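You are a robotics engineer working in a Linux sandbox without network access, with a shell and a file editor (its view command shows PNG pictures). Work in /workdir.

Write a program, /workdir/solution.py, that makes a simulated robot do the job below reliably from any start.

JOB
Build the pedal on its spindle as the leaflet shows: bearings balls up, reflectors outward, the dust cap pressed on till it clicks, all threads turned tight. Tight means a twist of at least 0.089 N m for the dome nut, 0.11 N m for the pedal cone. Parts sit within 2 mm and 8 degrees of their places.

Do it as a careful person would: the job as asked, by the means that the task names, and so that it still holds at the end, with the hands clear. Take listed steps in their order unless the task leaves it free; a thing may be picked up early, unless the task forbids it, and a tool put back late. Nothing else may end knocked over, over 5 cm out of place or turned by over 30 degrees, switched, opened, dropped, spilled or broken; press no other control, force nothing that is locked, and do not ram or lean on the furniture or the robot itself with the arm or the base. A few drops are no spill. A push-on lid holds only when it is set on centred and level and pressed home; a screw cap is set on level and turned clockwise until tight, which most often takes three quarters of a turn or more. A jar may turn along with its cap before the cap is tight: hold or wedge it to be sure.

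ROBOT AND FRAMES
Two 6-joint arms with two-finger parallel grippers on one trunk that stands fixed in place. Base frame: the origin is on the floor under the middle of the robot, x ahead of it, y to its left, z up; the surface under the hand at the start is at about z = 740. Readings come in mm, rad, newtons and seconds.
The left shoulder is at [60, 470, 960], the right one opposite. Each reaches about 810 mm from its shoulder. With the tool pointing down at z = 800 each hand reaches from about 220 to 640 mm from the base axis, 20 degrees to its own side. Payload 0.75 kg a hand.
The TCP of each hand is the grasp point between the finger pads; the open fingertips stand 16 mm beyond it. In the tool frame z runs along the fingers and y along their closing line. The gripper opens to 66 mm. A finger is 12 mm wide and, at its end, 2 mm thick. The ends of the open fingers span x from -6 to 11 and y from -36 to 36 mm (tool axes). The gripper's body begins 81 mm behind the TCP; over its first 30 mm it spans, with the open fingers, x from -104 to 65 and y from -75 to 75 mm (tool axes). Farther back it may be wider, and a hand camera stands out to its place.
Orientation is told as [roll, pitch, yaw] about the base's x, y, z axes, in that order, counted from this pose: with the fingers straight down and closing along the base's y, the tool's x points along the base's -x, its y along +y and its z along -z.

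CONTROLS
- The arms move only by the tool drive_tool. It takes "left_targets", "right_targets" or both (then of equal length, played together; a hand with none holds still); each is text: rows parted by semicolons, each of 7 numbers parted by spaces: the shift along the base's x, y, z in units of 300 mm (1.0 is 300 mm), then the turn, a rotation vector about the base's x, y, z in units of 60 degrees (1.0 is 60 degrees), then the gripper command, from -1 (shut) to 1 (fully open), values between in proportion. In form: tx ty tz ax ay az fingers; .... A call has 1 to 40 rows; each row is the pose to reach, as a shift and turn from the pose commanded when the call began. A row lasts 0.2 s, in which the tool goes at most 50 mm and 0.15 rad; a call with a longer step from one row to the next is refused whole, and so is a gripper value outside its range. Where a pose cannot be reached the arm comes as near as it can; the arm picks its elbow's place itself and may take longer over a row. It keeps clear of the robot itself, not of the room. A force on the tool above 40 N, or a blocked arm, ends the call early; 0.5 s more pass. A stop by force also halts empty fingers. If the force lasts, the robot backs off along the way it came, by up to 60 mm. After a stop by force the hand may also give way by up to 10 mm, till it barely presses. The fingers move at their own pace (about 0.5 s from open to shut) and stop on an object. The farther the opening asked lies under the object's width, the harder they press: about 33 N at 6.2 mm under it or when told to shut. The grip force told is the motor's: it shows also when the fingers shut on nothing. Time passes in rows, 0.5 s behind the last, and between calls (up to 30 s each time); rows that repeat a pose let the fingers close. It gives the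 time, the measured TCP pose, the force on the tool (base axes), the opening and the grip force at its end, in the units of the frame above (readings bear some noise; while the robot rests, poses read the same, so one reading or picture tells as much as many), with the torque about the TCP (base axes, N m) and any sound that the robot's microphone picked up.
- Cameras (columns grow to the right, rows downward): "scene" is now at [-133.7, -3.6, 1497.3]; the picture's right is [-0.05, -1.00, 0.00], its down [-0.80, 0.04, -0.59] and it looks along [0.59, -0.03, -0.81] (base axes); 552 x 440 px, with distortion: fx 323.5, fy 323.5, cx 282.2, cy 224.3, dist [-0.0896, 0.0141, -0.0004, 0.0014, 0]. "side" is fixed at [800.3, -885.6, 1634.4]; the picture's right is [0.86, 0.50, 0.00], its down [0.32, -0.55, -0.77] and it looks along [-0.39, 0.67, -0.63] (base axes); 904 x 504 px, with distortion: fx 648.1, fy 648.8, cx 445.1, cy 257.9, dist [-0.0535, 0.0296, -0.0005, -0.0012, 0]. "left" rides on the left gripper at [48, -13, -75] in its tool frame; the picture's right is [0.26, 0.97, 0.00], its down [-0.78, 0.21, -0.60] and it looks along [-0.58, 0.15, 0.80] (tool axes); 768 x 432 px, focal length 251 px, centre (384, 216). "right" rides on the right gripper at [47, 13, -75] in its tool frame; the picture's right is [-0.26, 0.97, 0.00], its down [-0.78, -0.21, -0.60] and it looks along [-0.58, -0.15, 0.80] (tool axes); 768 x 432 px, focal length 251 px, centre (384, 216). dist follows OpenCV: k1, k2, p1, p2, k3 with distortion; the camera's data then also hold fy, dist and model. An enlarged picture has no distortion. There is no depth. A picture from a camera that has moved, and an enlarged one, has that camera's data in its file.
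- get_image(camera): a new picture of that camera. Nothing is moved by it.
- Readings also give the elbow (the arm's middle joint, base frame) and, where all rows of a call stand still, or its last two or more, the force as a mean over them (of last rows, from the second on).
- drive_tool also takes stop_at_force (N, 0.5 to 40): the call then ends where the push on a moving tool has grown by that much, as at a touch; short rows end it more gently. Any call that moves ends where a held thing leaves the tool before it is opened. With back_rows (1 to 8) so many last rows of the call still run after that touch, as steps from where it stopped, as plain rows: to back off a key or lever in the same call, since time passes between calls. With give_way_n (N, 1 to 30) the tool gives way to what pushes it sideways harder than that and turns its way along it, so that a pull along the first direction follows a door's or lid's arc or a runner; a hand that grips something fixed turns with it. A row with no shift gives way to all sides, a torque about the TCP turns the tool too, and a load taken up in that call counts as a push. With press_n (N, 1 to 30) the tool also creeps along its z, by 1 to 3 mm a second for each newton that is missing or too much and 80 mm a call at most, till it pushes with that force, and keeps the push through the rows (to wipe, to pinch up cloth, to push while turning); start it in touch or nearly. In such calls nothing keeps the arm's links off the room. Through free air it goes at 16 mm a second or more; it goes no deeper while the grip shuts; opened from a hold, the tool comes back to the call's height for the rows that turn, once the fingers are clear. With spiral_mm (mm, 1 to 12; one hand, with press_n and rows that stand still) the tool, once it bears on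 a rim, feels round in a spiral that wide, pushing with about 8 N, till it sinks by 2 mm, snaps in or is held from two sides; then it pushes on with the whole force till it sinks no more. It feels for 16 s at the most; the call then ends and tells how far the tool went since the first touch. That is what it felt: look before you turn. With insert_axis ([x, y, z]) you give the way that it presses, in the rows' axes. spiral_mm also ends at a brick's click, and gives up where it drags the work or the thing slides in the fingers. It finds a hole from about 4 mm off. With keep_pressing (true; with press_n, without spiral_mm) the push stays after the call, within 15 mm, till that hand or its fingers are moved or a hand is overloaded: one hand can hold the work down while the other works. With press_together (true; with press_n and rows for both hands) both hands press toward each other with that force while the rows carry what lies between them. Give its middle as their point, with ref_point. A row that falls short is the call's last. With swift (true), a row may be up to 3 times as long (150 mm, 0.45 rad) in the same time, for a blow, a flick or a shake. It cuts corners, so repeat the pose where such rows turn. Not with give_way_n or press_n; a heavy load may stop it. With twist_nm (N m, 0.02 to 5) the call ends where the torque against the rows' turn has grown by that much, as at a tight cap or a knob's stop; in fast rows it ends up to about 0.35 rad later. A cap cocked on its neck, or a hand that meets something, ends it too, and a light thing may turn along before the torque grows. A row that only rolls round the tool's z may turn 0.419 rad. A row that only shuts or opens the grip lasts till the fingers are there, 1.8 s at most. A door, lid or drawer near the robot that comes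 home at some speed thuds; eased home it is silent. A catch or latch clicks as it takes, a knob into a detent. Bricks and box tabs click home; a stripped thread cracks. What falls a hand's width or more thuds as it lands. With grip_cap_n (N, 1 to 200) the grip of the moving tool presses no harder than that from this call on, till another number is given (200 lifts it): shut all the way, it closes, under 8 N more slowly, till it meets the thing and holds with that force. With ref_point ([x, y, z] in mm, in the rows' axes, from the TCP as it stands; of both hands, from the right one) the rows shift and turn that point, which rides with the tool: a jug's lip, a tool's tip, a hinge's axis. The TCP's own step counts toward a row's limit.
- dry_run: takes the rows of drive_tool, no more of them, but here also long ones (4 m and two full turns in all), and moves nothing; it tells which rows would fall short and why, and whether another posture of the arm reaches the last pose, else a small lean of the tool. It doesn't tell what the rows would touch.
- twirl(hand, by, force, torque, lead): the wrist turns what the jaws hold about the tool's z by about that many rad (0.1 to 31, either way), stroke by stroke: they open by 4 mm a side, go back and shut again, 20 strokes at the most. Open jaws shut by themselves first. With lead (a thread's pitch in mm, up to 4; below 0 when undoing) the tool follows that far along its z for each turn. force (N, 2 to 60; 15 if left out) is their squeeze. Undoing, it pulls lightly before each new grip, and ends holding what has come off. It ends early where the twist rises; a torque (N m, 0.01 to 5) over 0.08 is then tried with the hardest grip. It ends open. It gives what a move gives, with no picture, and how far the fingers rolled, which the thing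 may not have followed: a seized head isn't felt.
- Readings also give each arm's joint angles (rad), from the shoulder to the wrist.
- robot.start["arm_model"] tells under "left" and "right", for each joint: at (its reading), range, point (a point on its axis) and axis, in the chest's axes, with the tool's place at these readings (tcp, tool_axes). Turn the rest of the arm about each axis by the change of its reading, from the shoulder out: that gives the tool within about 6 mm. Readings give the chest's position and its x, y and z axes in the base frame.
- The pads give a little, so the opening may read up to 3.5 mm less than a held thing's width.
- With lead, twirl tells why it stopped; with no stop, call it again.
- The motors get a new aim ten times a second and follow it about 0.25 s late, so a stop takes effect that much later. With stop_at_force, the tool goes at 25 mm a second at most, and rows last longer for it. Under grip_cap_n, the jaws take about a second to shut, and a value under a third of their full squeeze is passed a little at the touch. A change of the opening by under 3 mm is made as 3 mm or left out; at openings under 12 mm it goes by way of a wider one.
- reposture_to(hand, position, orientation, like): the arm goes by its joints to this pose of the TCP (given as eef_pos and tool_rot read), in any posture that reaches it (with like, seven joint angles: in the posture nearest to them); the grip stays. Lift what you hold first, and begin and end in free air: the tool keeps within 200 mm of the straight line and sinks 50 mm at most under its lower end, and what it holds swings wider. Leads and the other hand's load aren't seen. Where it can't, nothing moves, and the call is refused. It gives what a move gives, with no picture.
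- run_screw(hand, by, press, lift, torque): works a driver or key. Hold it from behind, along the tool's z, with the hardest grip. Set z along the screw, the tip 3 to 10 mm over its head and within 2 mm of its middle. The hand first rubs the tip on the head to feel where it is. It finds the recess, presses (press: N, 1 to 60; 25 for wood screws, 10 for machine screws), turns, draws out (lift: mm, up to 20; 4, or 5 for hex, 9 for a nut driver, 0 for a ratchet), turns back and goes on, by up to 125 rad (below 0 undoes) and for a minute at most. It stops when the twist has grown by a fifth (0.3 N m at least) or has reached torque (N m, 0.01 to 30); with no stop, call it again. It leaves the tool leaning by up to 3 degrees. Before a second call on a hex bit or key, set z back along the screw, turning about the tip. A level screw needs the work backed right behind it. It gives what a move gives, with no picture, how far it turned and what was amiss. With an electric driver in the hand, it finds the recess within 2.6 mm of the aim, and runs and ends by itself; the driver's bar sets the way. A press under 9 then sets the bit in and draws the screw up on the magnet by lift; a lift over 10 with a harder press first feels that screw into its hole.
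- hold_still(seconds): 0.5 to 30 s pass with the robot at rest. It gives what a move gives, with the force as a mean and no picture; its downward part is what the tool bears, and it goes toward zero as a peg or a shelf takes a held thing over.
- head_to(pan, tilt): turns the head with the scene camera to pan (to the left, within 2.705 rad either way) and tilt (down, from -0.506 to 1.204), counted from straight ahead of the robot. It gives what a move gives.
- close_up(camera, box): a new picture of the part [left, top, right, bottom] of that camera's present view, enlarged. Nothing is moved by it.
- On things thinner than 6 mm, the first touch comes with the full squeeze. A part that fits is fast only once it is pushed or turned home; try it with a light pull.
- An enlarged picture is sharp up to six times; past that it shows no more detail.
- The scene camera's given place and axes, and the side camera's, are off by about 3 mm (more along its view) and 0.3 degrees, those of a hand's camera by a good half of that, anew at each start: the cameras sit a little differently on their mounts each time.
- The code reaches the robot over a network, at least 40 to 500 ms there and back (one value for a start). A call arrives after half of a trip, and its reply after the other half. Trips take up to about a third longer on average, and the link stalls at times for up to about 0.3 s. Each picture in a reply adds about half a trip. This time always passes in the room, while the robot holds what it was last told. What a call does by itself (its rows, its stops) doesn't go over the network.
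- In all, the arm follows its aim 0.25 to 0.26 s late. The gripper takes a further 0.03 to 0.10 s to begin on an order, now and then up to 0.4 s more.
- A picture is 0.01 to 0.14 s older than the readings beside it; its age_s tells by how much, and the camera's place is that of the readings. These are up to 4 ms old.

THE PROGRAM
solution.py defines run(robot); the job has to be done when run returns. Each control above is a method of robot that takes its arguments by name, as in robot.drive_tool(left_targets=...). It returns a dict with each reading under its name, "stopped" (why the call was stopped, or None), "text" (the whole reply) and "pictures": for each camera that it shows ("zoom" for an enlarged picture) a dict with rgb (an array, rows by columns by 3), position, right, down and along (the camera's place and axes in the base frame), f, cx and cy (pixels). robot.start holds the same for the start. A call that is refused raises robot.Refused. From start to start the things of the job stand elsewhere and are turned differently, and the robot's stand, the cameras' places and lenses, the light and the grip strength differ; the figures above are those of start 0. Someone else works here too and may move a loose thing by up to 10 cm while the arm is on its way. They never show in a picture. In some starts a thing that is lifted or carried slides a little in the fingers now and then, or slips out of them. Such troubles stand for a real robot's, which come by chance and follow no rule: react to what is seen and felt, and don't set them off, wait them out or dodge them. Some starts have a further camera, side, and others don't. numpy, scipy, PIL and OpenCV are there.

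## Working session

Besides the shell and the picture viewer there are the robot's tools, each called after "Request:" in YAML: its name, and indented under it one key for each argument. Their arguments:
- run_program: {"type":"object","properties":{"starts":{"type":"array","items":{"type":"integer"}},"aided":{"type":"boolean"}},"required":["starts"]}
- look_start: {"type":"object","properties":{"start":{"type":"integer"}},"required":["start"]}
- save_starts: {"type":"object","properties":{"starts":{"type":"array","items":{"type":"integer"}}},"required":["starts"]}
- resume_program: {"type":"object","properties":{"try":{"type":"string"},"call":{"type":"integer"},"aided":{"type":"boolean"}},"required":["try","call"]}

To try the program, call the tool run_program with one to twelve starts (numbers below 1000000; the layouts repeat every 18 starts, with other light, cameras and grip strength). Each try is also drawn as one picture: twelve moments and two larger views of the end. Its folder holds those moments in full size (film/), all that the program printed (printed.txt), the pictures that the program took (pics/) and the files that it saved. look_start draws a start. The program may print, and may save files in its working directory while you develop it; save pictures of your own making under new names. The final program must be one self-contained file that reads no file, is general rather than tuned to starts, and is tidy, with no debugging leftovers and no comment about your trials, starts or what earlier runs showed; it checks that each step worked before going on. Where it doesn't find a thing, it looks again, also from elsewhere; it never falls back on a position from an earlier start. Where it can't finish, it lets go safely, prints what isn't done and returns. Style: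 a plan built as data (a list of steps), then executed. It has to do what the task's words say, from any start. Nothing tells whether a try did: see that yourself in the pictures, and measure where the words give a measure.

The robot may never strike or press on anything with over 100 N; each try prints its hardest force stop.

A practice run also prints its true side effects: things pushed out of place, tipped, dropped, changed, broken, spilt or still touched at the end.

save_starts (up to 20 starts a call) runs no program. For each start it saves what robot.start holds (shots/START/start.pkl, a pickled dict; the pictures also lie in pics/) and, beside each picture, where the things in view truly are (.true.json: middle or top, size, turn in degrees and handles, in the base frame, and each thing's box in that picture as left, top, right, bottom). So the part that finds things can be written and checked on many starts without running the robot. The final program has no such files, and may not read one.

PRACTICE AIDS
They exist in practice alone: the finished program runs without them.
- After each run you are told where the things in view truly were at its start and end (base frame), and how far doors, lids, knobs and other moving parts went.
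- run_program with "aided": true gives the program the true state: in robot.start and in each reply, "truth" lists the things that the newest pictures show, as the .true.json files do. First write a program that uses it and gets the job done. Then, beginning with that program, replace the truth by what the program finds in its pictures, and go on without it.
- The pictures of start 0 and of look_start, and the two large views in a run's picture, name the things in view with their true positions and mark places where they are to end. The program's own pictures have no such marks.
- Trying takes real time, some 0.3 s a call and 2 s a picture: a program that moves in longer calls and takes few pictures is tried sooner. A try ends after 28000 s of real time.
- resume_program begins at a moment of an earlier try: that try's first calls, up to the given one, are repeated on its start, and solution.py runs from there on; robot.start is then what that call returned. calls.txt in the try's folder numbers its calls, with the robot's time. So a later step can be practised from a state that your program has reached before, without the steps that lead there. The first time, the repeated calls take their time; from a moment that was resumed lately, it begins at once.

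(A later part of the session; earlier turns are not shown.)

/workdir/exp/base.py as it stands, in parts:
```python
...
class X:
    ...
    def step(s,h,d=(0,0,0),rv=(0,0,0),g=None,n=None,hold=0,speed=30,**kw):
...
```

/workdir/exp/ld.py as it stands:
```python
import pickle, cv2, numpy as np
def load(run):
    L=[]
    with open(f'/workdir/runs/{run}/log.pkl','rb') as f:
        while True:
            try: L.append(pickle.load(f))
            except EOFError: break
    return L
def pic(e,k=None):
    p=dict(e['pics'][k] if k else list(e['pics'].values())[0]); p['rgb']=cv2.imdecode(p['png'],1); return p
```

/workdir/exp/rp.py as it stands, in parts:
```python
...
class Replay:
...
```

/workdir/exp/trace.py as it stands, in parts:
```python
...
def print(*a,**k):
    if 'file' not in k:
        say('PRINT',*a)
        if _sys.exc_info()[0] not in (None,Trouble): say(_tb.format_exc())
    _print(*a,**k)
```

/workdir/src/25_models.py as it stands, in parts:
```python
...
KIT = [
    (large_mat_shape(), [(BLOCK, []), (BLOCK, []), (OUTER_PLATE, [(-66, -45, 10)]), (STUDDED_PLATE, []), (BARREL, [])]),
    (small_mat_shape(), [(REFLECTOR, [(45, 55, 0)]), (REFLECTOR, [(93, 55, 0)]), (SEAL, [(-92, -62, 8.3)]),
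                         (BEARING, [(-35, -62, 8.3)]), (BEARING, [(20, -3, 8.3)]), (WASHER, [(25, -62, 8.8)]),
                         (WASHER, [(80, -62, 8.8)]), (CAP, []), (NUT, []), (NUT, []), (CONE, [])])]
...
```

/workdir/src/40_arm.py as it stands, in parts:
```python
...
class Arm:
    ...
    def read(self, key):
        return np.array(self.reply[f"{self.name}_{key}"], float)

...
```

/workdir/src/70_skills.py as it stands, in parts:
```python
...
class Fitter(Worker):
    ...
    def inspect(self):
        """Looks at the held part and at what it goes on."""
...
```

```bash
cd /workdir && cat src/20_shape.py src/45_finding.py; cat exp/dev.py
```

```text
# ---------------------------------------------------------------- shapes

class Shape:
    """A rigid thing as edge samples, round outlines, coloured face samples and convex solids."""

    def __init__(self, step):
        self.step = step
        self.edges = np.zeros((0, 14))      # point, tangent, two face normals, rounding, weight
        self.rods = np.zeros((0, 6))        # point on an upright axis, radius, slope, weight
        self.balls = []
        self.faces = np.zeros((0, 7))       # point, normal, material
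        self.solids = []                    # half spaces n . p <= d
        self.corners = np.zeros((0, 3))

    def _count(self, length, least=2):
        return max(least, int(length / self.step + 0.37))

    def _add_edges(self, points, tangents, first, second, rounding, weight):
        if weight > 0:
            columns = [np.broadcast_to(np.asarray(c, float), points.shape) for c in (points, tangents, first, second)]
            extra = np.broadcast_to([rounding, weight], (len(points), 2))
            self.edges = np.vstack([self.edges, np.hstack(columns + [extra])])

    def line(self, start, end, first=UP, second=UP, rounding=0.0, weight=1.0):
        start, end = np.array(start, float), np.array(end, float)
        length = max(norm(end - start), 1e-6)
        count = self._count(length)
        margin = min(0.3, (rounding + 0.4) / length)
        shares = margin + (1 - 2 * margin) * (np.arange(count) + 0.5) / count
        self._add_edges(start + np.outer(shares, end - start), unit(end - start), first, second, rounding, weight)
        return self

    def circle(self, x, y, z, radius, slopes=(90, 90), weight=1.0, arc=(0, 360), rounding=0.0):
        """A level circle between two faces whose normals rise by the slopes (degrees) from outward."""
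        span = (arc[1] - arc[0]) * DEG
        count = self._count(span * radius, int(3 * span))
        angles = arc[0] * DEG + span * (np.arange(count) + 0.5) / count
        out = np.c_[np.cos(angles), np.sin(angles), np.zeros(count)]
        normals = [out * np.cos(s * DEG) + UP * np.sin(s * DEG) for s in slopes]
        self._add_edges([x, y, z] + radius * out, np.cross(UP, out), *normals, rounding, weight)
        return self

    def rod(self, x, y, low, high, radius, weight=1.0, top_radius=None):
        count = self._count(high - low)
        shares = (np.arange(count) + 0.5) / count
        growth = 0 if top_radius is None else top_radius - radius
        rows = [[x, y, low + s * (high - low), radius + s * growth, growth / (high - low), weight] for s in shares]
        self.rods = np.vstack([self.rods, rows])
        return self

    def ball(self, x, y, z, radius, above):
        self.balls.append((np.array([x, y, z], float), radius, above))
        return self

    def patch(self, points, normal, material):
        points = np.array(points, float).reshape(-1, 3)
        rows = np.c_[points, np.broadcast_to(normal, points.shape), np.full(len(points), material)]
        self.faces = np.vstack([self.faces, rows])
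        return self

    def ring_patch(self, x, y, z, radius, material, slope=90, count=12):
        out = np.array([heading(a) for a in np.arange(count) * 2 * np.pi / count])
        return self.patch([x, y, z] + radius * out, out * np.cos(slope * DEG) + UP * np.sin(slope * DEG), material)

    def coat(self, material, count=50):
        """Colours the hull of what the shape holds so far."""
        hull, random = ConvexHull(self.corners), np.random.default_rng(0)
        triangles = self.corners[hull.simplices]
        areas = norm(np.cross(triangles[:, 1] - triangles[:, 0], triangles[:, 2] - triangles[:, 0]), axis=1)
        chosen = np.searchsorted(np.cumsum(areas), (np.arange(count) + 0.5) / count * areas.sum())
        points = np.einsum("ni,nij->nj", random.dirichlet([1.5] * 3, count), triangles[chosen])
        return self.patch(points, hull.equations[chosen, :3], material)

    def solid(self, outline, low, high):
        """An upright convex prism; the outline runs counter-clockwise."""
        outline = np.array(outline, float)
        sides = unit(np.roll(outline, -1, 0) - outline)
        normals = np.c_[sides[:, 1], -sides[:, 0]]
        planes = np.c_[normals, np.zeros(len(sides)), np.sum(normals * outline, 1)]
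        self.solids.append(np.vstack([planes, [0, 0, 1, high], [0, 0, -1, -low]]))
        self.corners = np.vstack([self.corners] + [np.c_[outline, np.full(len(outline), z)] for z in (low, high)])
        return self

    def hull(self, points):
        self.solids.append(np.unique(ConvexHull(points).equations.round(6), axis=0) * [1, 1, 1, -1])
        self.corners = np.vstack([self.corners, points])
        return self

    def drum(self, x, y, low, high, radius):
        return self.solid(polygon(x, y, radius, 12), low, high)

    def prism(self, outline, low, high, rounding=0.0, weights=(1.0, 1.0, 1.0), solid=True):
        """An upright prism with its bottom, side and top edges."""
        outline = np.array(outline, float)
        following = np.roll(outline, -1, 0)
        sides = unit(following - outline)
        normals = np.c_[sides[:, 1], -sides[:, 0], np.zeros(len(sides))]
        for a, b, normal, before in zip(outline, following, normals, np.roll(normals, 1, 0)):
            self.line([*a, low], [*b, low], normal, -UP, rounding, weights[0])
            self.line([*a, low], [*a, high], normal, before, rounding, weights[1])
            self.line([*a, high], [*b, high], normal, UP, rounding, weights[2])
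        return self.solid(outline, low, high) if solid else self

    def lathe(self, x, y, profile, weights):
        """A turned body; the profile lists (radius, z) up its outside, and each corner has a weight."""
        steps = np.diff(np.array(profile, float), axis=0)
        slopes = [-90] + list(np.degrees(np.arctan2(-steps[:, 0], steps[:, 1]))) + [90]
        for (radius, z), below, above, weight in zip(profile, slopes, slopes[1:], weights):
            self.circle(x, y, z, radius, (below, above), weight)
        for (r0, z0), (r1, z1) in zip(profile, profile[1:]):
            if z1 - z0 > 1.3:
                self.rod(x, y, z0, z1, r0, top_radius=r1)
            if z1 > z0:
                self.drum(x, y, z0, z1, min(r0, r1))
        return self

    def outline(self, eye):
        """Points, tangents and weights of the edges that face an eye (in the shape's axes)."""
        e = self.edges
        points, tangents, first, second = e[:, 0:3], e[:, 3:6], e[:, 6:9], e[:, 9:12]
        rays = unit(eye - points)
        facing = [np.sum(rays * n, 1) > 0.02 for n in (first, second)]
        contour = facing[0] != facing[1]
        across = unit(np.cross(tangents, rays))
        across *= np.sign(np.sum(across * (first + second), 1))[:, None]
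        points = points + e[:, 12:13] * (across - first - second)
        weights = e[:, 13] * np.where(contour | (facing[0] & (e[:, 12] == 0)), 1.0, 0.0)
        found = [(points, tangents, weights)]
        if len(self.rods):
            centres, radii, slopes = self.rods[:, :3], self.rods[:, 3], self.rods[:, 4]
            rays = eye - centres
            cosine = (radii + slopes * rays[:, 2]) / np.maximum(norm(rays[:, :2], axis=1), 1e-6)
            for side in (1, -1):
                angles = np.arctan2(rays[:, 1], rays[:, 0]) + side * np.arccos(np.clip(cosine, -1, 1))
                out = np.c_[np.cos(angles), np.sin(angles), np.zeros(len(angles))]
                found.append((centres + radii[:, None] * out, unit(UP + slopes[:, None] * out),
                              self.rods[:, 5] * (abs(cosine) < 0.9)))
        for centre, radius, above in self.balls:
            ray, share = unit(eye - centre), radius / norm(eye - centre)
            u = unit(np.cross(ray, [0.3, 0.9, 0.01]))
            angles = np.arange(24)[:, None] * np.pi / 12
            out = np.cos(angles) * u + np.sin(angles) * np.cross(ray, u)
            points = centre + radius * (share * ray + np.sqrt(1 - share ** 2) * out)
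            found.append((points, np.cross(ray, out), 1.0 * (points[:, 2] > above)))
        return [np.concatenate(column) for column in zip(*found)]

    def hides(self, points, eye, skin=0.45):
        """Which points lie behind this shape from the eye (all in the shape's axes)."""
        hidden = np.zeros(len(points), bool)
        (middle, radius), (planes, firsts) = self.bounds, self.planes
        rays = eye - points
        share = np.clip(np.sum((middle - points) * rays, 1) / np.sum(rays * rays, 1), 0, 1)
        near = np.flatnonzero(norm(points + share[:, None] * rays - middle, axis=1) < radius)
        if len(near):
            room = planes[:, 3:] - skin - planes[:, :3] @ points[near].T
            rate = planes[:, :3] @ rays[near].T
            crossing = room / np.where(abs(rate) < 1e-9, 1e-9, rate)
            enter = np.maximum.reduceat(np.where(rate <= -1e-9, crossing, 0), firsts)
            leave = np.minimum.reduceat(np.where(rate > -1e-9, crossing, 1), firsts)
            hidden[near] = np.any(np.maximum(enter, 0) < np.minimum(leave, 1), axis=0)
        return hidden

    @cached_property
    def cloud(self):
        """Points all over the shape."""
        rings = [self.rods[:, :3] + self.rods[:, 3:4] * heading(angle) for angle in np.arange(6) * np.pi / 3]
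        points = np.vstack([self.corners, self.edges[:, :3], *rings])
        return points[np.unique(np.round(points / 2.5), axis=0, return_index=True)[1]]

    @cached_property
    def bounds(self):
        """The middle and radius of a ball that holds the shape."""
        middle = (self.corners.min(0) + self.corners.max(0)) / 2
        return middle, norm(self.corners - middle, axis=1).max()

    @cached_property
    def planes(self):
        """The half spaces of all solids, and where each solid's begin."""
        return np.vstack(self.solids), np.cumsum([0] + [len(solid) for solid in self.solids[:-1]])

    def gap(self, points):
        """About how far each point (in the shape's axes) lies outside the shape."""
        planes, firsts = self.planes
        return np.maximum.reduceat(planes[:, :3] @ points.T - planes[:, 3:], firsts).min(0)


def polygon(x, y, radius, count, phase=0.0):
    return [[x, y] + radius * heading(phase + 2 * np.pi * k / count)[:2] for k in range(count)]


def rectangle(x, y, length, width):
    return [(x + i * length / 2, y + j * width / 2) for i, j in ((-1, -1), (1, -1), (1, 1), (-1, 1))]


@dataclass(eq=False)
class Body:
    """A shape at a pose. A body with a spread, the covariance of its pose, is free in a fit."""
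    shape: Shape
    pose: np.ndarray
    spread: np.ndarray = None
    name: str = ""
    support: float = 0.0

    def moved(self, frame=None, spread=None):
        return Body(self.shape, self.pose if frame is None else frame, spread, self.name, self.support)

    def hides(self, points, eye):
        back = inverse(self.pose)
        return self.shape.hides(carry(back, points), carry(back, eye))

    def gap(self, points):
        return self.shape.gap(carry(inverse(self.pose), points))

    @property
    def cloud(self):
        return carry(self.pose, self.shape.cloud)

    @property
    def corners(self):
        return carry(self.pose, self.shape.corners)

    @property
    def middle(self):
        return carry(self.pose, self.shape.bounds[0])

    def surroundings(self, margin):
        return np.vstack([self.corners + way for way in around((0, 0, 0), margin)])

    @property
    def place(self):
        return self.pose[:3, 3]


# ---------------------------------------------------------------- finding things

class Ground:
    """The table with the mats on it."""

    def __init__(self, mats=()):
        self.mats = list(mats)

    def beyond(self, points):
        """The level way from the nearest mat to each point."""
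        ways = np.full(np.shape(points), 1e4)
        for mat in self.mats:
            local = carry(inverse(mat.pose), points)
            way = (local - np.clip(local, -MAT / 2, MAT / 2)) * (1, 1, 0) @ mat.pose[:3, :3].T
            ways = np.where((norm(way, axis=-1) < norm(ways, axis=-1))[..., None], way, ways)
        return ways

    def height(self, points, margin=0.0):
        return TABLE + MAT[2] * (norm(self.beyond(points), axis=-1) <= margin)

    def rested(self, shape, axes, spots):
        """Poses of the shape as it lies, turned so, at each spot; over the edge of a mat it leans."""
        corners = shape.corners @ axes.T
        foot = corners[corners[:, 2] < corners[:, 2].min() + 1]
        middle = np.r_[(corners.min(0) + corners.max(0))[:2] / 2, corners[:, 2].min()]
        ways = self.beyond(spots)
        distances, spans = norm(ways, axis=1), (unit(ways) @ (foot - middle).T).max(1)
        slopes = ((distances > 0) & (distances < spans)) * np.minimum(0.75, MAT[2] / np.maximum(distances + spans, 1))
        turns = Rotation.from_rotvec(np.cross(UP, unit(ways)) * np.arcsin(slopes)[:, None]).as_matrix()
        frames = np.tile(np.eye(4), (len(spots), 1, 1))
        frames[:, :3, :3] = turns @ axes
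        frames[:, :3, 3] = np.c_[spots[:, :2], self.height(spots) + spans * slopes] - turns @ middle
        return frames


class Finder:
    """Looks for shapes all over one picture, outside what is known already."""

    def __init__(self, sight, ground, known):
        self.sight, self.picture, self.ground, self.known = sight, sight.pictures[-1], ground, list(known)
        self.open = np.ones((1, *self.picture.colours.shape[1:]), np.float32)
        for body in self.known:
            if body not in ground.mats:
                pixels = np.clip(sight.pixels(self.picture, body.corners), -5000, 5000)
                cv2.fillConvexPoly(self.open[0], cv2.convexHull(np.int32(pixels + 1.5)), 0.2)

    def spots(self, pitch):
        """A grid over what the picture shows of the table within the arms' reach."""
        grid = np.mgrid[190:700:pitch, -620:620:pitch, TABLE:TABLE + 1].reshape(3, -1).T
        return grid[self.picture.shows(self.sight.pixels(self.picture, grid))]

    def rate(self, shape, frames, pitch):
        """Rough scores for poses that are all turned about alike."""
        sight, picture = self.sight, self.picture
        body = Body(shape, pose(frames[:, :3, 3].mean(0), frames[0, :3, :3]))
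        views = (inverse(sight.pose) @ frames @ inverse(body.pose))[:, :3].astype(np.float32)

        def pixels_of(points, chosen):
            return picture.project(np.float32(np.c_[points, np.ones(len(points))]) @ views[chosen].transpose(0, 2, 1))

        points, materials = sight.faces(body)
        pixels = pixels_of(points, slice(None))
        openness = picture.lookup(self.open, 0, pixels)
        scores = (picture.lookup(picture.colours, materials, pixels) * openness).sum(1) / (len(points) + 0.5)
        best = np.argsort(-scores)[:1 + len(frames) // 6]
        points, _, normals, weights, _ = sight.samples(body, picture)
        some = slice(None, None, 1 + len(points) // 120)
        shrink = int(np.clip(0.6 * pitch * picture.f / norm(body.place - sight.pose[:3, 3]), 2, 8))
        edges = picture.edginess(pixels_of(points[some], best), normals[some], shrink) @ weights[some] / (weights[some].sum() + 1)
        scores[best] = scores[best] + 4 * np.maximum(edges, 0) * (0.3 + scores[best])
        return scores

    def starts(self, shape, rest, period, pitch, keep):
        """The best few distinct poses of the shape in one way of lying."""
        spots, rough, chosen = self.spots(pitch), [], []
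        count = int(period * norm(np.ptp(shape.corners @ rest.T, axis=0)[:2]) / 3 / pitch) + 1
        for yaw in np.arange(count if len(spots) else 0) * period / count:
            frames = self.ground.rested(shape, rz(yaw) @ rest, spots)
            scores = self.rate(shape, frames, pitch)
            rough += [(scores[k], frames[k].copy()) for k in np.argsort(-scores)[:60]]
        marks = shape.corners[::1 + len(shape.corners) // 12]
        for _, frame in sorted(rough, key=lambda entry: -entry[0]):
            if len(chosen) < keep and all(norm(carry(frame, marks) - carry(other, marks), axis=1).mean() > 1.7 * pitch for other in chosen):
                chosen.append(frame)
        return chosen

    def find(self, shape, period, sides=(), perches=()):
        """The shape at its likeliest pose: on one of the perches, else upright or on one of its sides."""
        for body in (self.refine(shape, frame, 1.0) for frame in perches):
            if body.support > 0.36 and self.sight.likeness(body, self.known, self.open) > 0.3:
                return replace(body, support=body.support + 0.2)
        pitch = 2.0 + norm(shape.corners[:, :2], axis=1).max() / 16
        starts = self.starts(shape, np.eye(3), period, pitch, 9) + [frame for side in sides for frame in self.starts(shape, side, WHOLE, pitch, 4)]
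        bodies = [self.refine(shape, frame, pitch) for frame in starts]
        if self.ground.mats and max([body.support for body in bodies], default=0) < 0.7:
            bodies += [self.refine(shape, frame, pitch, askew=True) for frame in starts]
        bodies.sort(key=lambda body: -body.support)
        return next((body for body in bodies if not self.clashes(body)), Body(shape, pose()))

    def refine(self, shape, frame, pitch, askew=False):
        swing = pitch / norm(np.ptp(carry(frame, shape.corners), axis=0)[:2]) * 2 / DEG
        body = Body(shape, frame, doubt(pitch, 3, 12, swing) if askew else doubt(pitch, 0.2, 0.2, swing))
        settle_on(self.sight, [body], body, self.known, keep=2)
        body.spread = fit([self.sight], [body], self.known, (3,), {body: frame})[body]
        body.support *= self.credit(body) * (0.9 if askew else 1)
        return body

    def credit(self, body):
        """Near 1 if the body is in view, has its colours and stands out against the table or a mat."""
        picture, pixels = self.picture, self.sight.pixels(self.picture, body.cloud)
        in_view = np.mean(picture.shows(pixels) & ~self.sight.hidden(body.cloud, self.known))
        ways = np.array(polygon(0, 0, 1, 24))
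        rim = pixels[np.argmax(ways @ pixels.T, 1)] + 4 * ways
        rim = np.vstack([rim, (rim + np.roll(rim, 1, 0)) / 2])
        bare = picture.lookup(picture.colours, WOOD, rim) + picture.lookup(picture.colours, RED, rim)
        apart = np.maximum(bare, 0.7 - picture.lookup(self.open, 0, rim)).mean()
        return min(1, 0.3 + in_view) * min(1, 0.35 + apart) * (0.3 + 0.7 * self.sight.likeness(body, self.known, self.open))

    def clashes(self, body):
        core = np.vstack([body.cloud, (body.cloud + body.middle) / 2])
        return any(np.mean(other.gap(core) < -0.3) > 0.12 for other in self.known)

    def foreign(self):
        """Spots that show neither bare table nor a known thing, and all that lie beyond the table's near edge."""
        colours, spots = self.picture.colours, self.spots(6)
        plain = cv2.medianBlur(np.uint8(colours[WOOD] + colours[RED] + (self.open[0] < 1) > 0.3), 5)
        odd = self.picture.lookup(plain[None], 0, self.sight.pixels(self.picture, spots)) == 0
        halves = (spots @ heading(angle * DEG) < reach for angle in range(-25, 26) for reach in range(180, 400, 4))
        return spots[odd | max(halves, key=lambda half: np.sum(odd[half & (spots[:, 0] > 220)] - 0.3))]


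import sys,glob,os,pickle,json,time
sys.path.insert(0,'/workdir/exp')
from ld import *
for _f in sorted(glob.glob('/workdir/src/[0-9]*.py')): exec(compile(open(_f).read(),_f,'exec'))
np.set_printoptions(suppress=True,linewidth=170,precision=2)
def draw(sight,bodies,k=0,others=(),scale=1,gamma=1.0):
    p=sight.pictures[k]; im=cv2.cvtColor(p.rgb,cv2.COLOR_RGB2BGR)
    if gamma!=1: im=(255*(im/255.)**gamma).astype(np.uint8)
    im=cv2.resize(im,None,fx=scale,fy=scale,interpolation=cv2.INTER_CUBIC)
    for b in bodies:
        P,px,n,w,_=sight.samples(b,p,[*bodies,*others])
        for u in px: cv2.circle(im,tuple(int(v) for v in np.round(((u+.5)*scale-.5)*16)),16,(0,255,0),-1,cv2.LINE_AA,4)
    return im
def tile(ims,out,cols=2,labels=None):
    h=max(i.shape[0] for i in ims); w=max(i.shape[1] for i in ims); rows=(len(ims)+cols-1)//cols
    M=np.zeros((rows*h,cols*w,3),np.uint8)
    for k,i in enumerate(ims):
        i=i.copy()
        if labels: cv2.putText(i,str(labels[k]),(5,18),0,0.55,(0,255,255),1)
        M[(k//cols)*h:(k//cols)*h+i.shape[0],(k%cols)*w:(k%cols)*w+i.shape[1]]=i
    cv2.imwrite('/workdir/v/'+out+'.png',M)
def lookat(p,pose_,centre,yaw,size,res=4):
    "orthophoto of the level z=centre[2]"
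    g=np.mgrid[-size[1]/2:size[1]/2:1/res,-size[0]/2:size[0]/2:1/res]
    P=carry(upright(*centre,yaw),np.dstack([g[1],-g[0],0*g[0]]))
    return cv2.cvtColor(cv2.remap(p.rgb,p.project(carry(inverse(pose_),P)).astype(np.float32),None,cv2.INTER_CUBIC),cv2.COLOR_RGB2BGR)
MOUNT={'left':np.array([[0.2559, -0.7759, -0.5766, 46.821], [0.9667, 0.2053, 0.1527, -12.9257], [-0.0001, -0.5965, 0.8026, -75.7129], [0.0, 0.0, 0.0, 1.0]]),
'right':np.array([[-0.2559, -0.7759, -0.5766, 47.4625], [0.9667, -0.2053, -0.1527, 12.1135], [0.0001, -0.5965, 0.8026, -74.6591], [0.0, 0.0, 0.0, 1.0]])}
def toolpose(st,h): return pose(st[h+'_eef_pos'],Rotation.from_euler('xyz',st[h+'_tool_rot']).as_matrix()@TOOL_DOWN)
_FS={s:finger_shape(s) for s in(1,-1)}
def riders(h,gap,M=None): return [Body(_FS[s],inverse(MOUNT[h] if M is None else M)@pose((0,s*gap/2,0))) for s in(1,-1)]

FSH={'pedal spindle':jig_shape,'blue seal':seal_shape,'pedal bearing':bearing_shape,'studded end plate':studded_plate_shape,'pedal barrel':barrel_shape,'rubber tread block':block_shape,'amber reflector':reflector_shape,'outer end plate':outer_plate_shape,'pedal washer':washer_shape,'dome nut':nut_shape,'pedal cone':cone_shape}
def shot_truth(s):
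    out={}
    for f in glob.glob(f'/workdir/shots/{s}/pics/*.true.json'):
        for t in json.load(open(f))['things']: out[(t['name'],tuple(t['centre']))]=t
    return list(out.values())
RUNS={int(os.path.basename(d).split('start')[1])%18:os.path.basename(d) for d in glob.glob('/workdir/runs/01[012]_start*')}
def hand_views(L):
    "(hand, state entry, [picture dicts]) for each arm stand"
    out=[];st=L[0]
    for e in L[1:]:
        if 'left_eef_pos' in e: st=e
        if e['pics'] and e['kw'].get('camera') in('left','right'):
            if out and out[-1][1] is st and out[-1][0]==e['kw']['camera']: out[-1][2].append(e)
            else: out.append((e['kw']['camera'],st,[e]))
    return out
```

```bash
cd /workdir && cat exp/harness.py | head -60; cat > exp/off.py <<'EOF'
"offline access to the dumps with the current src"
import sys; sys.path.insert(0,'/workdir/exp')
exec(open('/workdir/exp/dev.py').read())
from rp import Replay
K6=np.array([1,1,1,57.3,57.3,57.3])
_OBJ={n:v for n,v in list(globals().items()) if isinstance(v,Kind)}; _OBJ.update({n+'.s':v.shape for n,v in list(_OBJ.items())}); _OBJ.update({f'mat{i}':k[0] for i,k in enumerate(KIT)})
_R={}
def undump(path):
    if not path.startswith('/'): path='/workdir/dumps/'+path
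    run=path.split('/')[-2]; n=int(os.path.basename(path)[:4])
    if run not in _R: _R.clear(); _R[run]=Replay(run)
    robot=_R[run]; robot.n=n
    class U(pickle.Unpickler):
        def persistent_load(s,n): return robot if n=='robot' else _OBJ.get(n) or globals()[n]
    w,a,k=U(open(path,'rb')).load()
    return w,a,k,robot
def truth(robot,word,n=None):
    n=n or robot.n
    for m in range(n,-1,-1):
        t=[t for t in robot.L.get(m,{}).get('truth',[]) if word in t['name']]
        if t: return m,t
EOF
python3 - <<'EOF'
exec(open('/workdir/exp/off.py').read())
w,a,k,r=undump(sorted(glob.glob('/workdir/dumps/039_start1/*inspect.pkl'))[10])
print(w.step.title,r.n,truth(r,'bear'))
EOF
grep -n "=====" runs/039_start1/say.txt
```

```text
# ================= development harness
import os as _os, pickle as _pickle, time as _time, sys as _sys
START = int(_os.getcwd().split('start')[-1]) if 'start' in _os.getcwd() else -1
_T0 = _time.time()
np.set_printoptions(suppress=True, linewidth=200, precision=2)
cv2.setNumThreads(1)
def say(*a):
    with open('say.txt', 'a') as f: print(f'[{Rec.n}]', *a, file=f)
class Rec:
    n = 0
    truth = []
    def __init__(s, robot):
        s._r = robot; s.start = robot.start; s.Refused = robot.Refused; s._rec('start', {}, robot.start)
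    def _rec(s, name, kw, r):
        e = {k: v for k, v in r.items() if k != 'pictures'}; e.update(call=name, kw=kw, n=Rec.n, real=_time.time() - _T0, cpu=_time.process_time())
        e['pics'] = {c: {**{k: v for k, v in p.items() if k != 'rgb'}, 'png': cv2.imencode('.jpg', p['rgb'], [cv2.IMWRITE_JPEG_QUALITY, 93, cv2.IMWRITE_JPEG_SAMPLING_FACTOR, cv2.IMWRITE_JPEG_SAMPLING_FACTOR_444])[1]} for c, p in r.get('pictures', {}).items()}
        if 'truth' in r: Rec.truth = r['truth']
        with open('log.pkl', 'ab') as f: _pickle.dump(e, f)
    def __getattr__(s, name):
        def call(**kw):
            if _os.path.exists('STOP') or _os.path.exists('/workdir/STOP'): raise KeyError('stopped by hand')
            if _time.time() - _T0 > 7200: raise KeyError('out of real time')
            r = getattr(s._r, name)(**kw); Rec.n += 1; s._rec(name, kw, r)
            odd = [l for l in r['text'].split('\n') if not l.startswith(('left', 'right', 'time_s', 'chest', 'head', 'stops so far'))] if name not in ('get_image', 'close_up') else []
            if odd: say('  !', name, ' | '.join(odd)[:400])
            return r
        return call
fit the inner bearing 195 (195, [{'name': 'pedal bearing', 'centre': [358.0, -12.0, 862.0], 'size': [21.0, 20.0, 5.0], 'yaw': -86.0, 'tilt': 1, 'foot_top_z': [859.0, 865.0]}, {'name': 'pedal bearing', 'centre': [405.0, -262.0, 760.0], 'size': [21.0, 20.0, 5.0], 'yaw': -102.0, 'tilt': 0, 'foot_top_z': [757.0, 762.0]}])
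1:[0] ===== 0 find the parts real 0 cpu 1
22:[13] ===== 1 bring the jig within reach real 86 cpu 21
82:[87] ===== 2 fit the seal real 165 cpu 29
163:[162] ===== 3 fit the inner bearing real 270 cpu 34
273:[261] ===== 4 fit the studded plate real 399 cpu 40
340:[333] ===== 5 fit the barrel real 477 cpu 45
390:[389] ===== 6 fit the first tread block real 539 cpu 49
436:[429] ===== 7 fit the second tread block real 604 cpu 51
507:[487] ===== 8 fit the first reflector real 688 cpu 56
579:[559] ===== 9 fit the second reflector real 787 cpu 61
768:[703] ===== 10 fit the outer plate real 998 cpu 77
835:[761] ===== 11 fit the first washer real 1067 cpu 82
886:[806] ===== 12 fit the second washer real 1123 cpu 86
932:[841] ===== 13 screw on the first dome nut real 1173 cpu 90
1051:[960] ===== 14 screw on the second dome nut real 1879 cpu 98
1509:[1459] ===== 15 fit the outer bearing real 4191 cpu 113
1557:[1504] ===== 16 screw on the cone real 4271 cpu 117
1650:[1607] ===== 17 press on the dust cap real 4781 cpu 123
```

```bash
cd /workdir && for s in 1 3; do awk '/===== 9 /,/===== 10 /' runs/039_start$s/say.txt | grep -E "PLAN|inhand|>>|TROUBLE|SEATED|fingers" | cut -c1-150 | head -42; echo; done
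```

```text
[559] PLAN reflector: right w12.7 pitch-10 pick lean-10 az76 put lean-10 az-55 at [337 24 791] final=True cost 0.9 cpu 0.0
[572]   fingers 9.2 -> 12.4 11.2N [-0.7 -0.1 -0.2 -0.1 0.1 -0.0]
[574]   inhand reflector 0.70 [0.6 -0.6 0.0 0.7 -0.1 -0.4] at [-6.9 -0.6 63.8]
[577]   inhand reflector 0.71 [0.1 0.0 -0.3 0.0 -0.1 -0.5] at [-6.9 -0.5 63.5]
[577]   >> off seat [-0.6 -0.9 84.8 0.6 -0.6 1.5] gates [60.0] TRUE [-24 33 165] tilt 1 yaw -180
[592]   inhand reflector 0.74 [-4.4 -3.4 -1.6 3.6 -4.6 0.6] at [-11.2 -3.9 61.9]
[592]   >> off seat [0.2 -5.1 65.3 -5.3 0.7 0.2] gates [60.0] TRUE [-22 34 145] tilt 1 yaw 179
[597]   inhand reflector 0.78 [-0.2 0.0 -1.0 -0.2 -0.7 0.6] at [-11.4 -3.9 61.0]
[597]   >> off seat [0.6 0.8 64.2 -0.3 -0.5 -0.4] gates [60.0] TRUE [-22 38 144] tilt 6 yaw 179
[601]   inhand reflector 0.76 [0.8 0.2 0.3 -0.2 1.0 -0.0] at [-10.6 -3.7 61.2]
[601]   >> off seat [-1.9 1.7 53.0 -0.2 0.6 -0.6] gates [60.0] TRUE [-24 38 133] tilt 7 yaw 179
[614]   inhand reflector 0.79 [-0.2 -0.1 -0.2 0.0 -0.3 0.2] at [-10.9 -3.8 61.0]
[614]   >> off seat [0.2 -0.8 63.1 0.1 0.1 -0.0] gates [60.0] TRUE [-22 36 142] tilt 7 yaw 179
[625]   inhand reflector 0.79 [0.0 -0.0 -0.1 -0.0 -0.1 0.2] at [-10.9 -3.8 60.9]
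[625]   >> off seat [0.2 1.2 63.3 0.3 -0.3 0.1] gates [60.0] TRUE [-23 38 143] tilt 7 yaw 179
[630]   inhand reflector 0.80 [-0.2 -0.1 -0.4 0.2 -0.4 0.5] at [-11.0 -3.9 60.5]
[630]   >> off seat [0.6 0.5 63.5 -0.2 -0.2 -0.4] gates [60.0] TRUE [-22 38 143] tilt 7 yaw 179
[633]   inhand reflector 0.81 [0.8 -0.0 -0.5 0.0 0.6 0.3] at [-10.3 -4.0 60.0]
[633]   >> off seat [-1.7 -0.1 53.1 -1.1 0.6 -0.7] gates [60.0] TRUE [-24 38 132] tilt 8 yaw 179
[638]   fingers 20.7 -> 21.2 0.0N [-0.1 -0.2 -0.1 0.0 0.0 0.0]
[641]   SEATED 12.2 from 20 reflector 0.41 [0.4 -0.6 12.1 1.1 0.8 -0.5] TRUE [23 -35 81] tilt 0 yaw -1
[647]   fingers 3.0 -> 2.3 0.0N [-0.4 -0.5 0.5 -0.2 0.1 -0.0]
[655]   SEATED inf from 3 reflector 0.37 [0.1 0.3 -2.0 -0.6 -0.4 -1.1] TRUE [23 -33 81] tilt 0 yaw 0
[661]   fingers 3.0 -> 3.8 0.1N [-0.2 0.4 0.1 0.1 0.0 0.0]
[673] TROUBLE stopped in row 2 (right hand): the force on the tool passed its limit at 40 N (the readings are from after the stop); the commanded pose
[674]   fingers 23.0 -> 22.9 0.0N [-0.3 -0.3 0.2 -0.1 0.1 0.0]
[686]   SEATED 1.8 from 60 reflector 0.59 [-0.1 1.3 -1.3 3.2 2.7 -2.1] TRUE [23 -33 82] tilt 1 yaw -1
[686] TROUBLE no way to take the reflector was found
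[687]   fingers 23.0 -> 22.9 0.1N [-0.1 0.2 0.1 0.0 0.0 -0.1]
[698]   SEATED 16.3 from 60 reflector 0.57 [0.9 -1.0 16.3 -4.6 -1.5 -1.7] TRUE [23 -33 82] tilt 1 yaw -1
[701]   SEATED 0.9 from 16 reflector 0.55 [0.2 0.5 -0.4 2.2 2.6 -2.8] TRUE [23 -33 82] tilt 1 yaw -1

[582] PLAN reflector: right w12.7 pitch10 pick lean10 az96 put lean10 az-1 at [385 -5 791] final=True cost 1.0 cpu 0.0
[595]   fingers 9.2 -> 12.3 12.3N [0.0 -0.2 0.0 0.0 -0.0 -0.0]
[597]   inhand reflector 0.82 [-0.7 -0.6 -0.3 0.9 -1.0 0.3] at [12.9 -0.6 63.4]
[600]   inhand reflector 0.82 [-0.0 -0.1 0.3 0.0 0.2 0.3] at [12.9 -0.7 63.7]
[600]   >> off seat [0.0 -0.1 80.4 -0.2 0.2 -3.0] gates [60.0] TRUE [41 -1 161] tilt 1 yaw 1
[610]   inhand reflector 0.83 [-0.1 0.1 0.3 -0.1 0.1 0.2] at [12.8 -0.6 64.0]
[610]   >> off seat [0.8 0.2 63.1 0.4 -0.0 0.1] gates [60.0] TRUE [42 -1 144] tilt 1 yaw 4
[619]   inhand reflector 0.83 [-1.5 -0.2 -0.2 0.2 -1.7 0.2] at [11.3 -0.8 63.8]
[619]   >> off seat [1.2 1.0 63.6 0.9 -1.7 -0.3] gates [60.0] TRUE [41 0 144] tilt 1 yaw 3
[625]   inhand reflector 0.83 [1.5 0.2 0.2 -0.3 1.7 0.1] at [12.8 -0.6 64.0]
[625]   >> off seat [-1.1 0.3 64.1 0.7 1.6 0.5] gates [60.0] TRUE [41 -1 145] tilt 2 yaw 4
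[630]   inhand reflector 0.82 [-0.1 0.0 0.3 -0.0 0.1 0.2] at [12.7 -0.5 64.3]
[630]   >> off seat [0.3 0.7 62.9 0.3 -0.1 -0.4] gates [60.0] TRUE [41 0 144] tilt 0 yaw 4
[633]   inhand reflector 0.77 [-1.9 -0.3 -0.2 0.4 -2.2 0.2] at [10.8 -0.9 64.1]
[633]   >> off seat [1.7 -0.8 55.3 -0.8 -1.7 -0.4] gates [60.0] TRUE [40 -2 136] tilt 0 yaw 4
[650]   inhand reflector 0.77 [0.6 0.2 -0.5 -0.2 0.3 0.2] at [11.4 -0.6 63.6]
[650]   >> off seat [-1.9 0.3 63.1 0.3 0.4 -1.4] gates [60.0] TRUE [39 -1 143] tilt 2 yaw 4
[654]   inhand reflector 0.82 [1.4 0.3 0.2 -0.4 1.6 -0.1] at [12.8 -0.4 63.7]
[654]   >> off seat [-0.8 0.3 63.0 0.5 1.4 0.1] gates [60.0] TRUE [41 -1 144] tilt 2 yaw 5
[657]   inhand reflector 0.80 [-0.0 -0.0 0.3 -0.0 0.2 -0.1] at [12.7 -0.4 64.0]
[657]   >> off seat [0.9 -0.4 63.3 -0.3 0.3 0.1] gates [60.0] TRUE [42 -2 144] tilt 0 yaw 5
[660]   inhand reflector 0.85 [-0.1 -0.0 0.1 0.0 0.0 0.0] at [12.7 -0.4 64.2]
[660]   >> off seat [-0.3 0.6 63.0 -0.3 0.2 0.1] gates [60.0] TRUE [40 -1 144] tilt 0 yaw 5
[664]   inhand reflector 0.73 [-3.2 -0.7 -0.2 0.9 -3.5 0.2] at [9.5 -1.1 63.9]
[664]   >> off seat [2.7 -1.3 52.5 -2.2 -2.5 0.0] gates [60.0] TRUE [40 -2 133] tilt 1 yaw 5
[681]   inhand reflector 0.78 [3.2 0.9 -0.2 -1.0 3.3 -0.1] at [12.7 -0.2 63.7]
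[681]   >> off seat [-4.5 0.6 63.6 1.1 3.6 -0.1] gates [60.0] TRUE [38 -2 144] tilt 4 yaw 5
[692]   inhand reflector 0.84 [-0.4 -0.2 0.3 0.2 -0.2 0.1] at [12.3 -0.4 64.0]
[692]   >> off seat [0.7 0.4 62.6 -0.3 -0.4 -0.1] gates [60.0] TRUE [41 -1 144] tilt 0 yaw 5
[695]   inhand reflector 0.77 [-2.0 -0.4 -0.3 0.5 -2.3 0.2] at [10.3 -0.8 63.7]
[695]   >> off seat [2.2 -0.8 54.1 -1.3 -2.3 -0.4] gates [60.0] TRUE [41 -2 134] tilt 1 yaw 5
[706]   inhand reflector 0.82 [2.3 0.5 0.1 -0.6 2.4 -0.1] at [12.6 -0.3 63.8]
[706]   >> off seat [-1.7 0.6 63.5 0.7 2.5 0.1] gates [60.0] TRUE [41 -1 144] tilt 3 yaw 6
[709]   inhand reflector 0.82 [-0.2 -0.0 0.2 0.0 -0.1 -0.1] at [12.3 -0.3 64.0]
[709]   >> off seat [0.2 -0.0 62.7 0.1 0.0 0.2] gates [60.0] TRUE [41 -2 143] tilt 0 yaw 6
[712]   inhand reflector 0.78 [-2.0 -0.4 -0.3 0.5 -2.2 0.2] at [10.4 -0.7 63.7]
[712]   >> off seat [1.7 -0.7 55.0 -0.8 -1.6 -0.2] gates [60.0] TRUE [40 -2 135] tilt 1 yaw 5
[726]   inhand reflector 0.79 [2.2 0.6 -0.0 -0.6 2.3 -0.1] at [12.6 -0.2 63.7]
[726]   >> off seat [-2.9 0.9 60.9 0.1 2.4 0.2] gates [60.0] TRUE [39 -1 141] tilt 3 yaw 6
[730]   inhand reflector 0.84 [-1.7 -0.4 -0.1 0.4 -1.8 0.1] at [10.9 -0.5 63.6]
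[730]   >> off seat [2.7 1.1 63.5 0.2 -2.2 -0.2] gates [60.0] TRUE [42 0 144] tilt 1 yaw 5
[742]   inhand reflector 0.84 [1.4 0.2 0.1 -0.3 1.6 -0.2] at [12.3 -0.3 63.7]
```

```bash
cd /workdir && python3 tools_mont.py m 2 1 runs/039_start1/ov/0577_h.jpg runs/039_start1/ov/0592_h.jpg runs/039_start3/ov/0610_h.jpg runs/039_start3/ov/0619_h.jpg runs/039_start3/ov/0660_h.jpg runs/039_start3/ov/0664_h.jpg; ls v | head -30; cat tools_mont.py
```

```text
a.png
b.png
c1.png
m.png
t.png
top.png
up.png
import sys, cv2, numpy as np
def mont(files, out, cols=3, scale=1.0):
    ims=[cv2.imread(f) for f in files]
    h=max(i.shape[0] for i in ims); w=max(i.shape[1] for i in ims)
    rows=(len(ims)+cols-1)//cols
    M=np.zeros((rows*h,cols*w,3),np.uint8)
    for k,i in enumerate(ims):
        i=i.copy(); cv2.putText(i,'/'.join(files[k].split('/')[-3:]).replace('pics/',''),(5,18),0,0.55,(0,255,0),1)
        M[(k//cols)*h:(k//cols)*h+i.shape[0],(k%cols)*w:(k%cols)*w+i.shape[1]]=i
    if scale!=1: M=cv2.resize(M,None,fx=scale,fy=scale,interpolation=cv2.INTER_AREA)
    cv2.imwrite(out,M)
if __name__=='__main__':
    mont(sys.argv[4:],sys.argv[1],int(sys.argv[2]),float(sys.argv[3]))Traceback (most recent call last):
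  File "/workdir/tools_mont.py", line 13, in <module>
    mont(sys.argv[4:],sys.argv[1],int(sys.argv[2]),float(sys.argv[3]))
    ~~~~^^^^^^^^^^^^^^^^^^^^^^^^^^^^^^^^^^^^^^^^^^^^^^^^^^^^^^^^^^^^^^
  File "/workdir/tools_mont.py", line 11, in mont
    cv2.imwrite(out,M)
    ~~~~~~~~~~~^^^^^^^
cv2.error: OpenCV(4.12.0) /io/opencv/modules/imgcodecs/src/loadsave.cpp:1051: error: (-2:Unspecified error) could not find a writer for the specified extension in function 'imwrite_'
```

```bash
cd /workdir && python3 tools_mont.py v/m.png 2 1 runs/039_start1/ov/0577_h.jpg runs/039_start1/ov/0592_h.jpg runs/039_start3/ov/0610_h.jpg runs/039_start3/ov/0619_h.jpg runs/039_start3/ov/0660_h.jpg runs/039_start3/ov/0664_h.jpg
```

```text
(no output)
```

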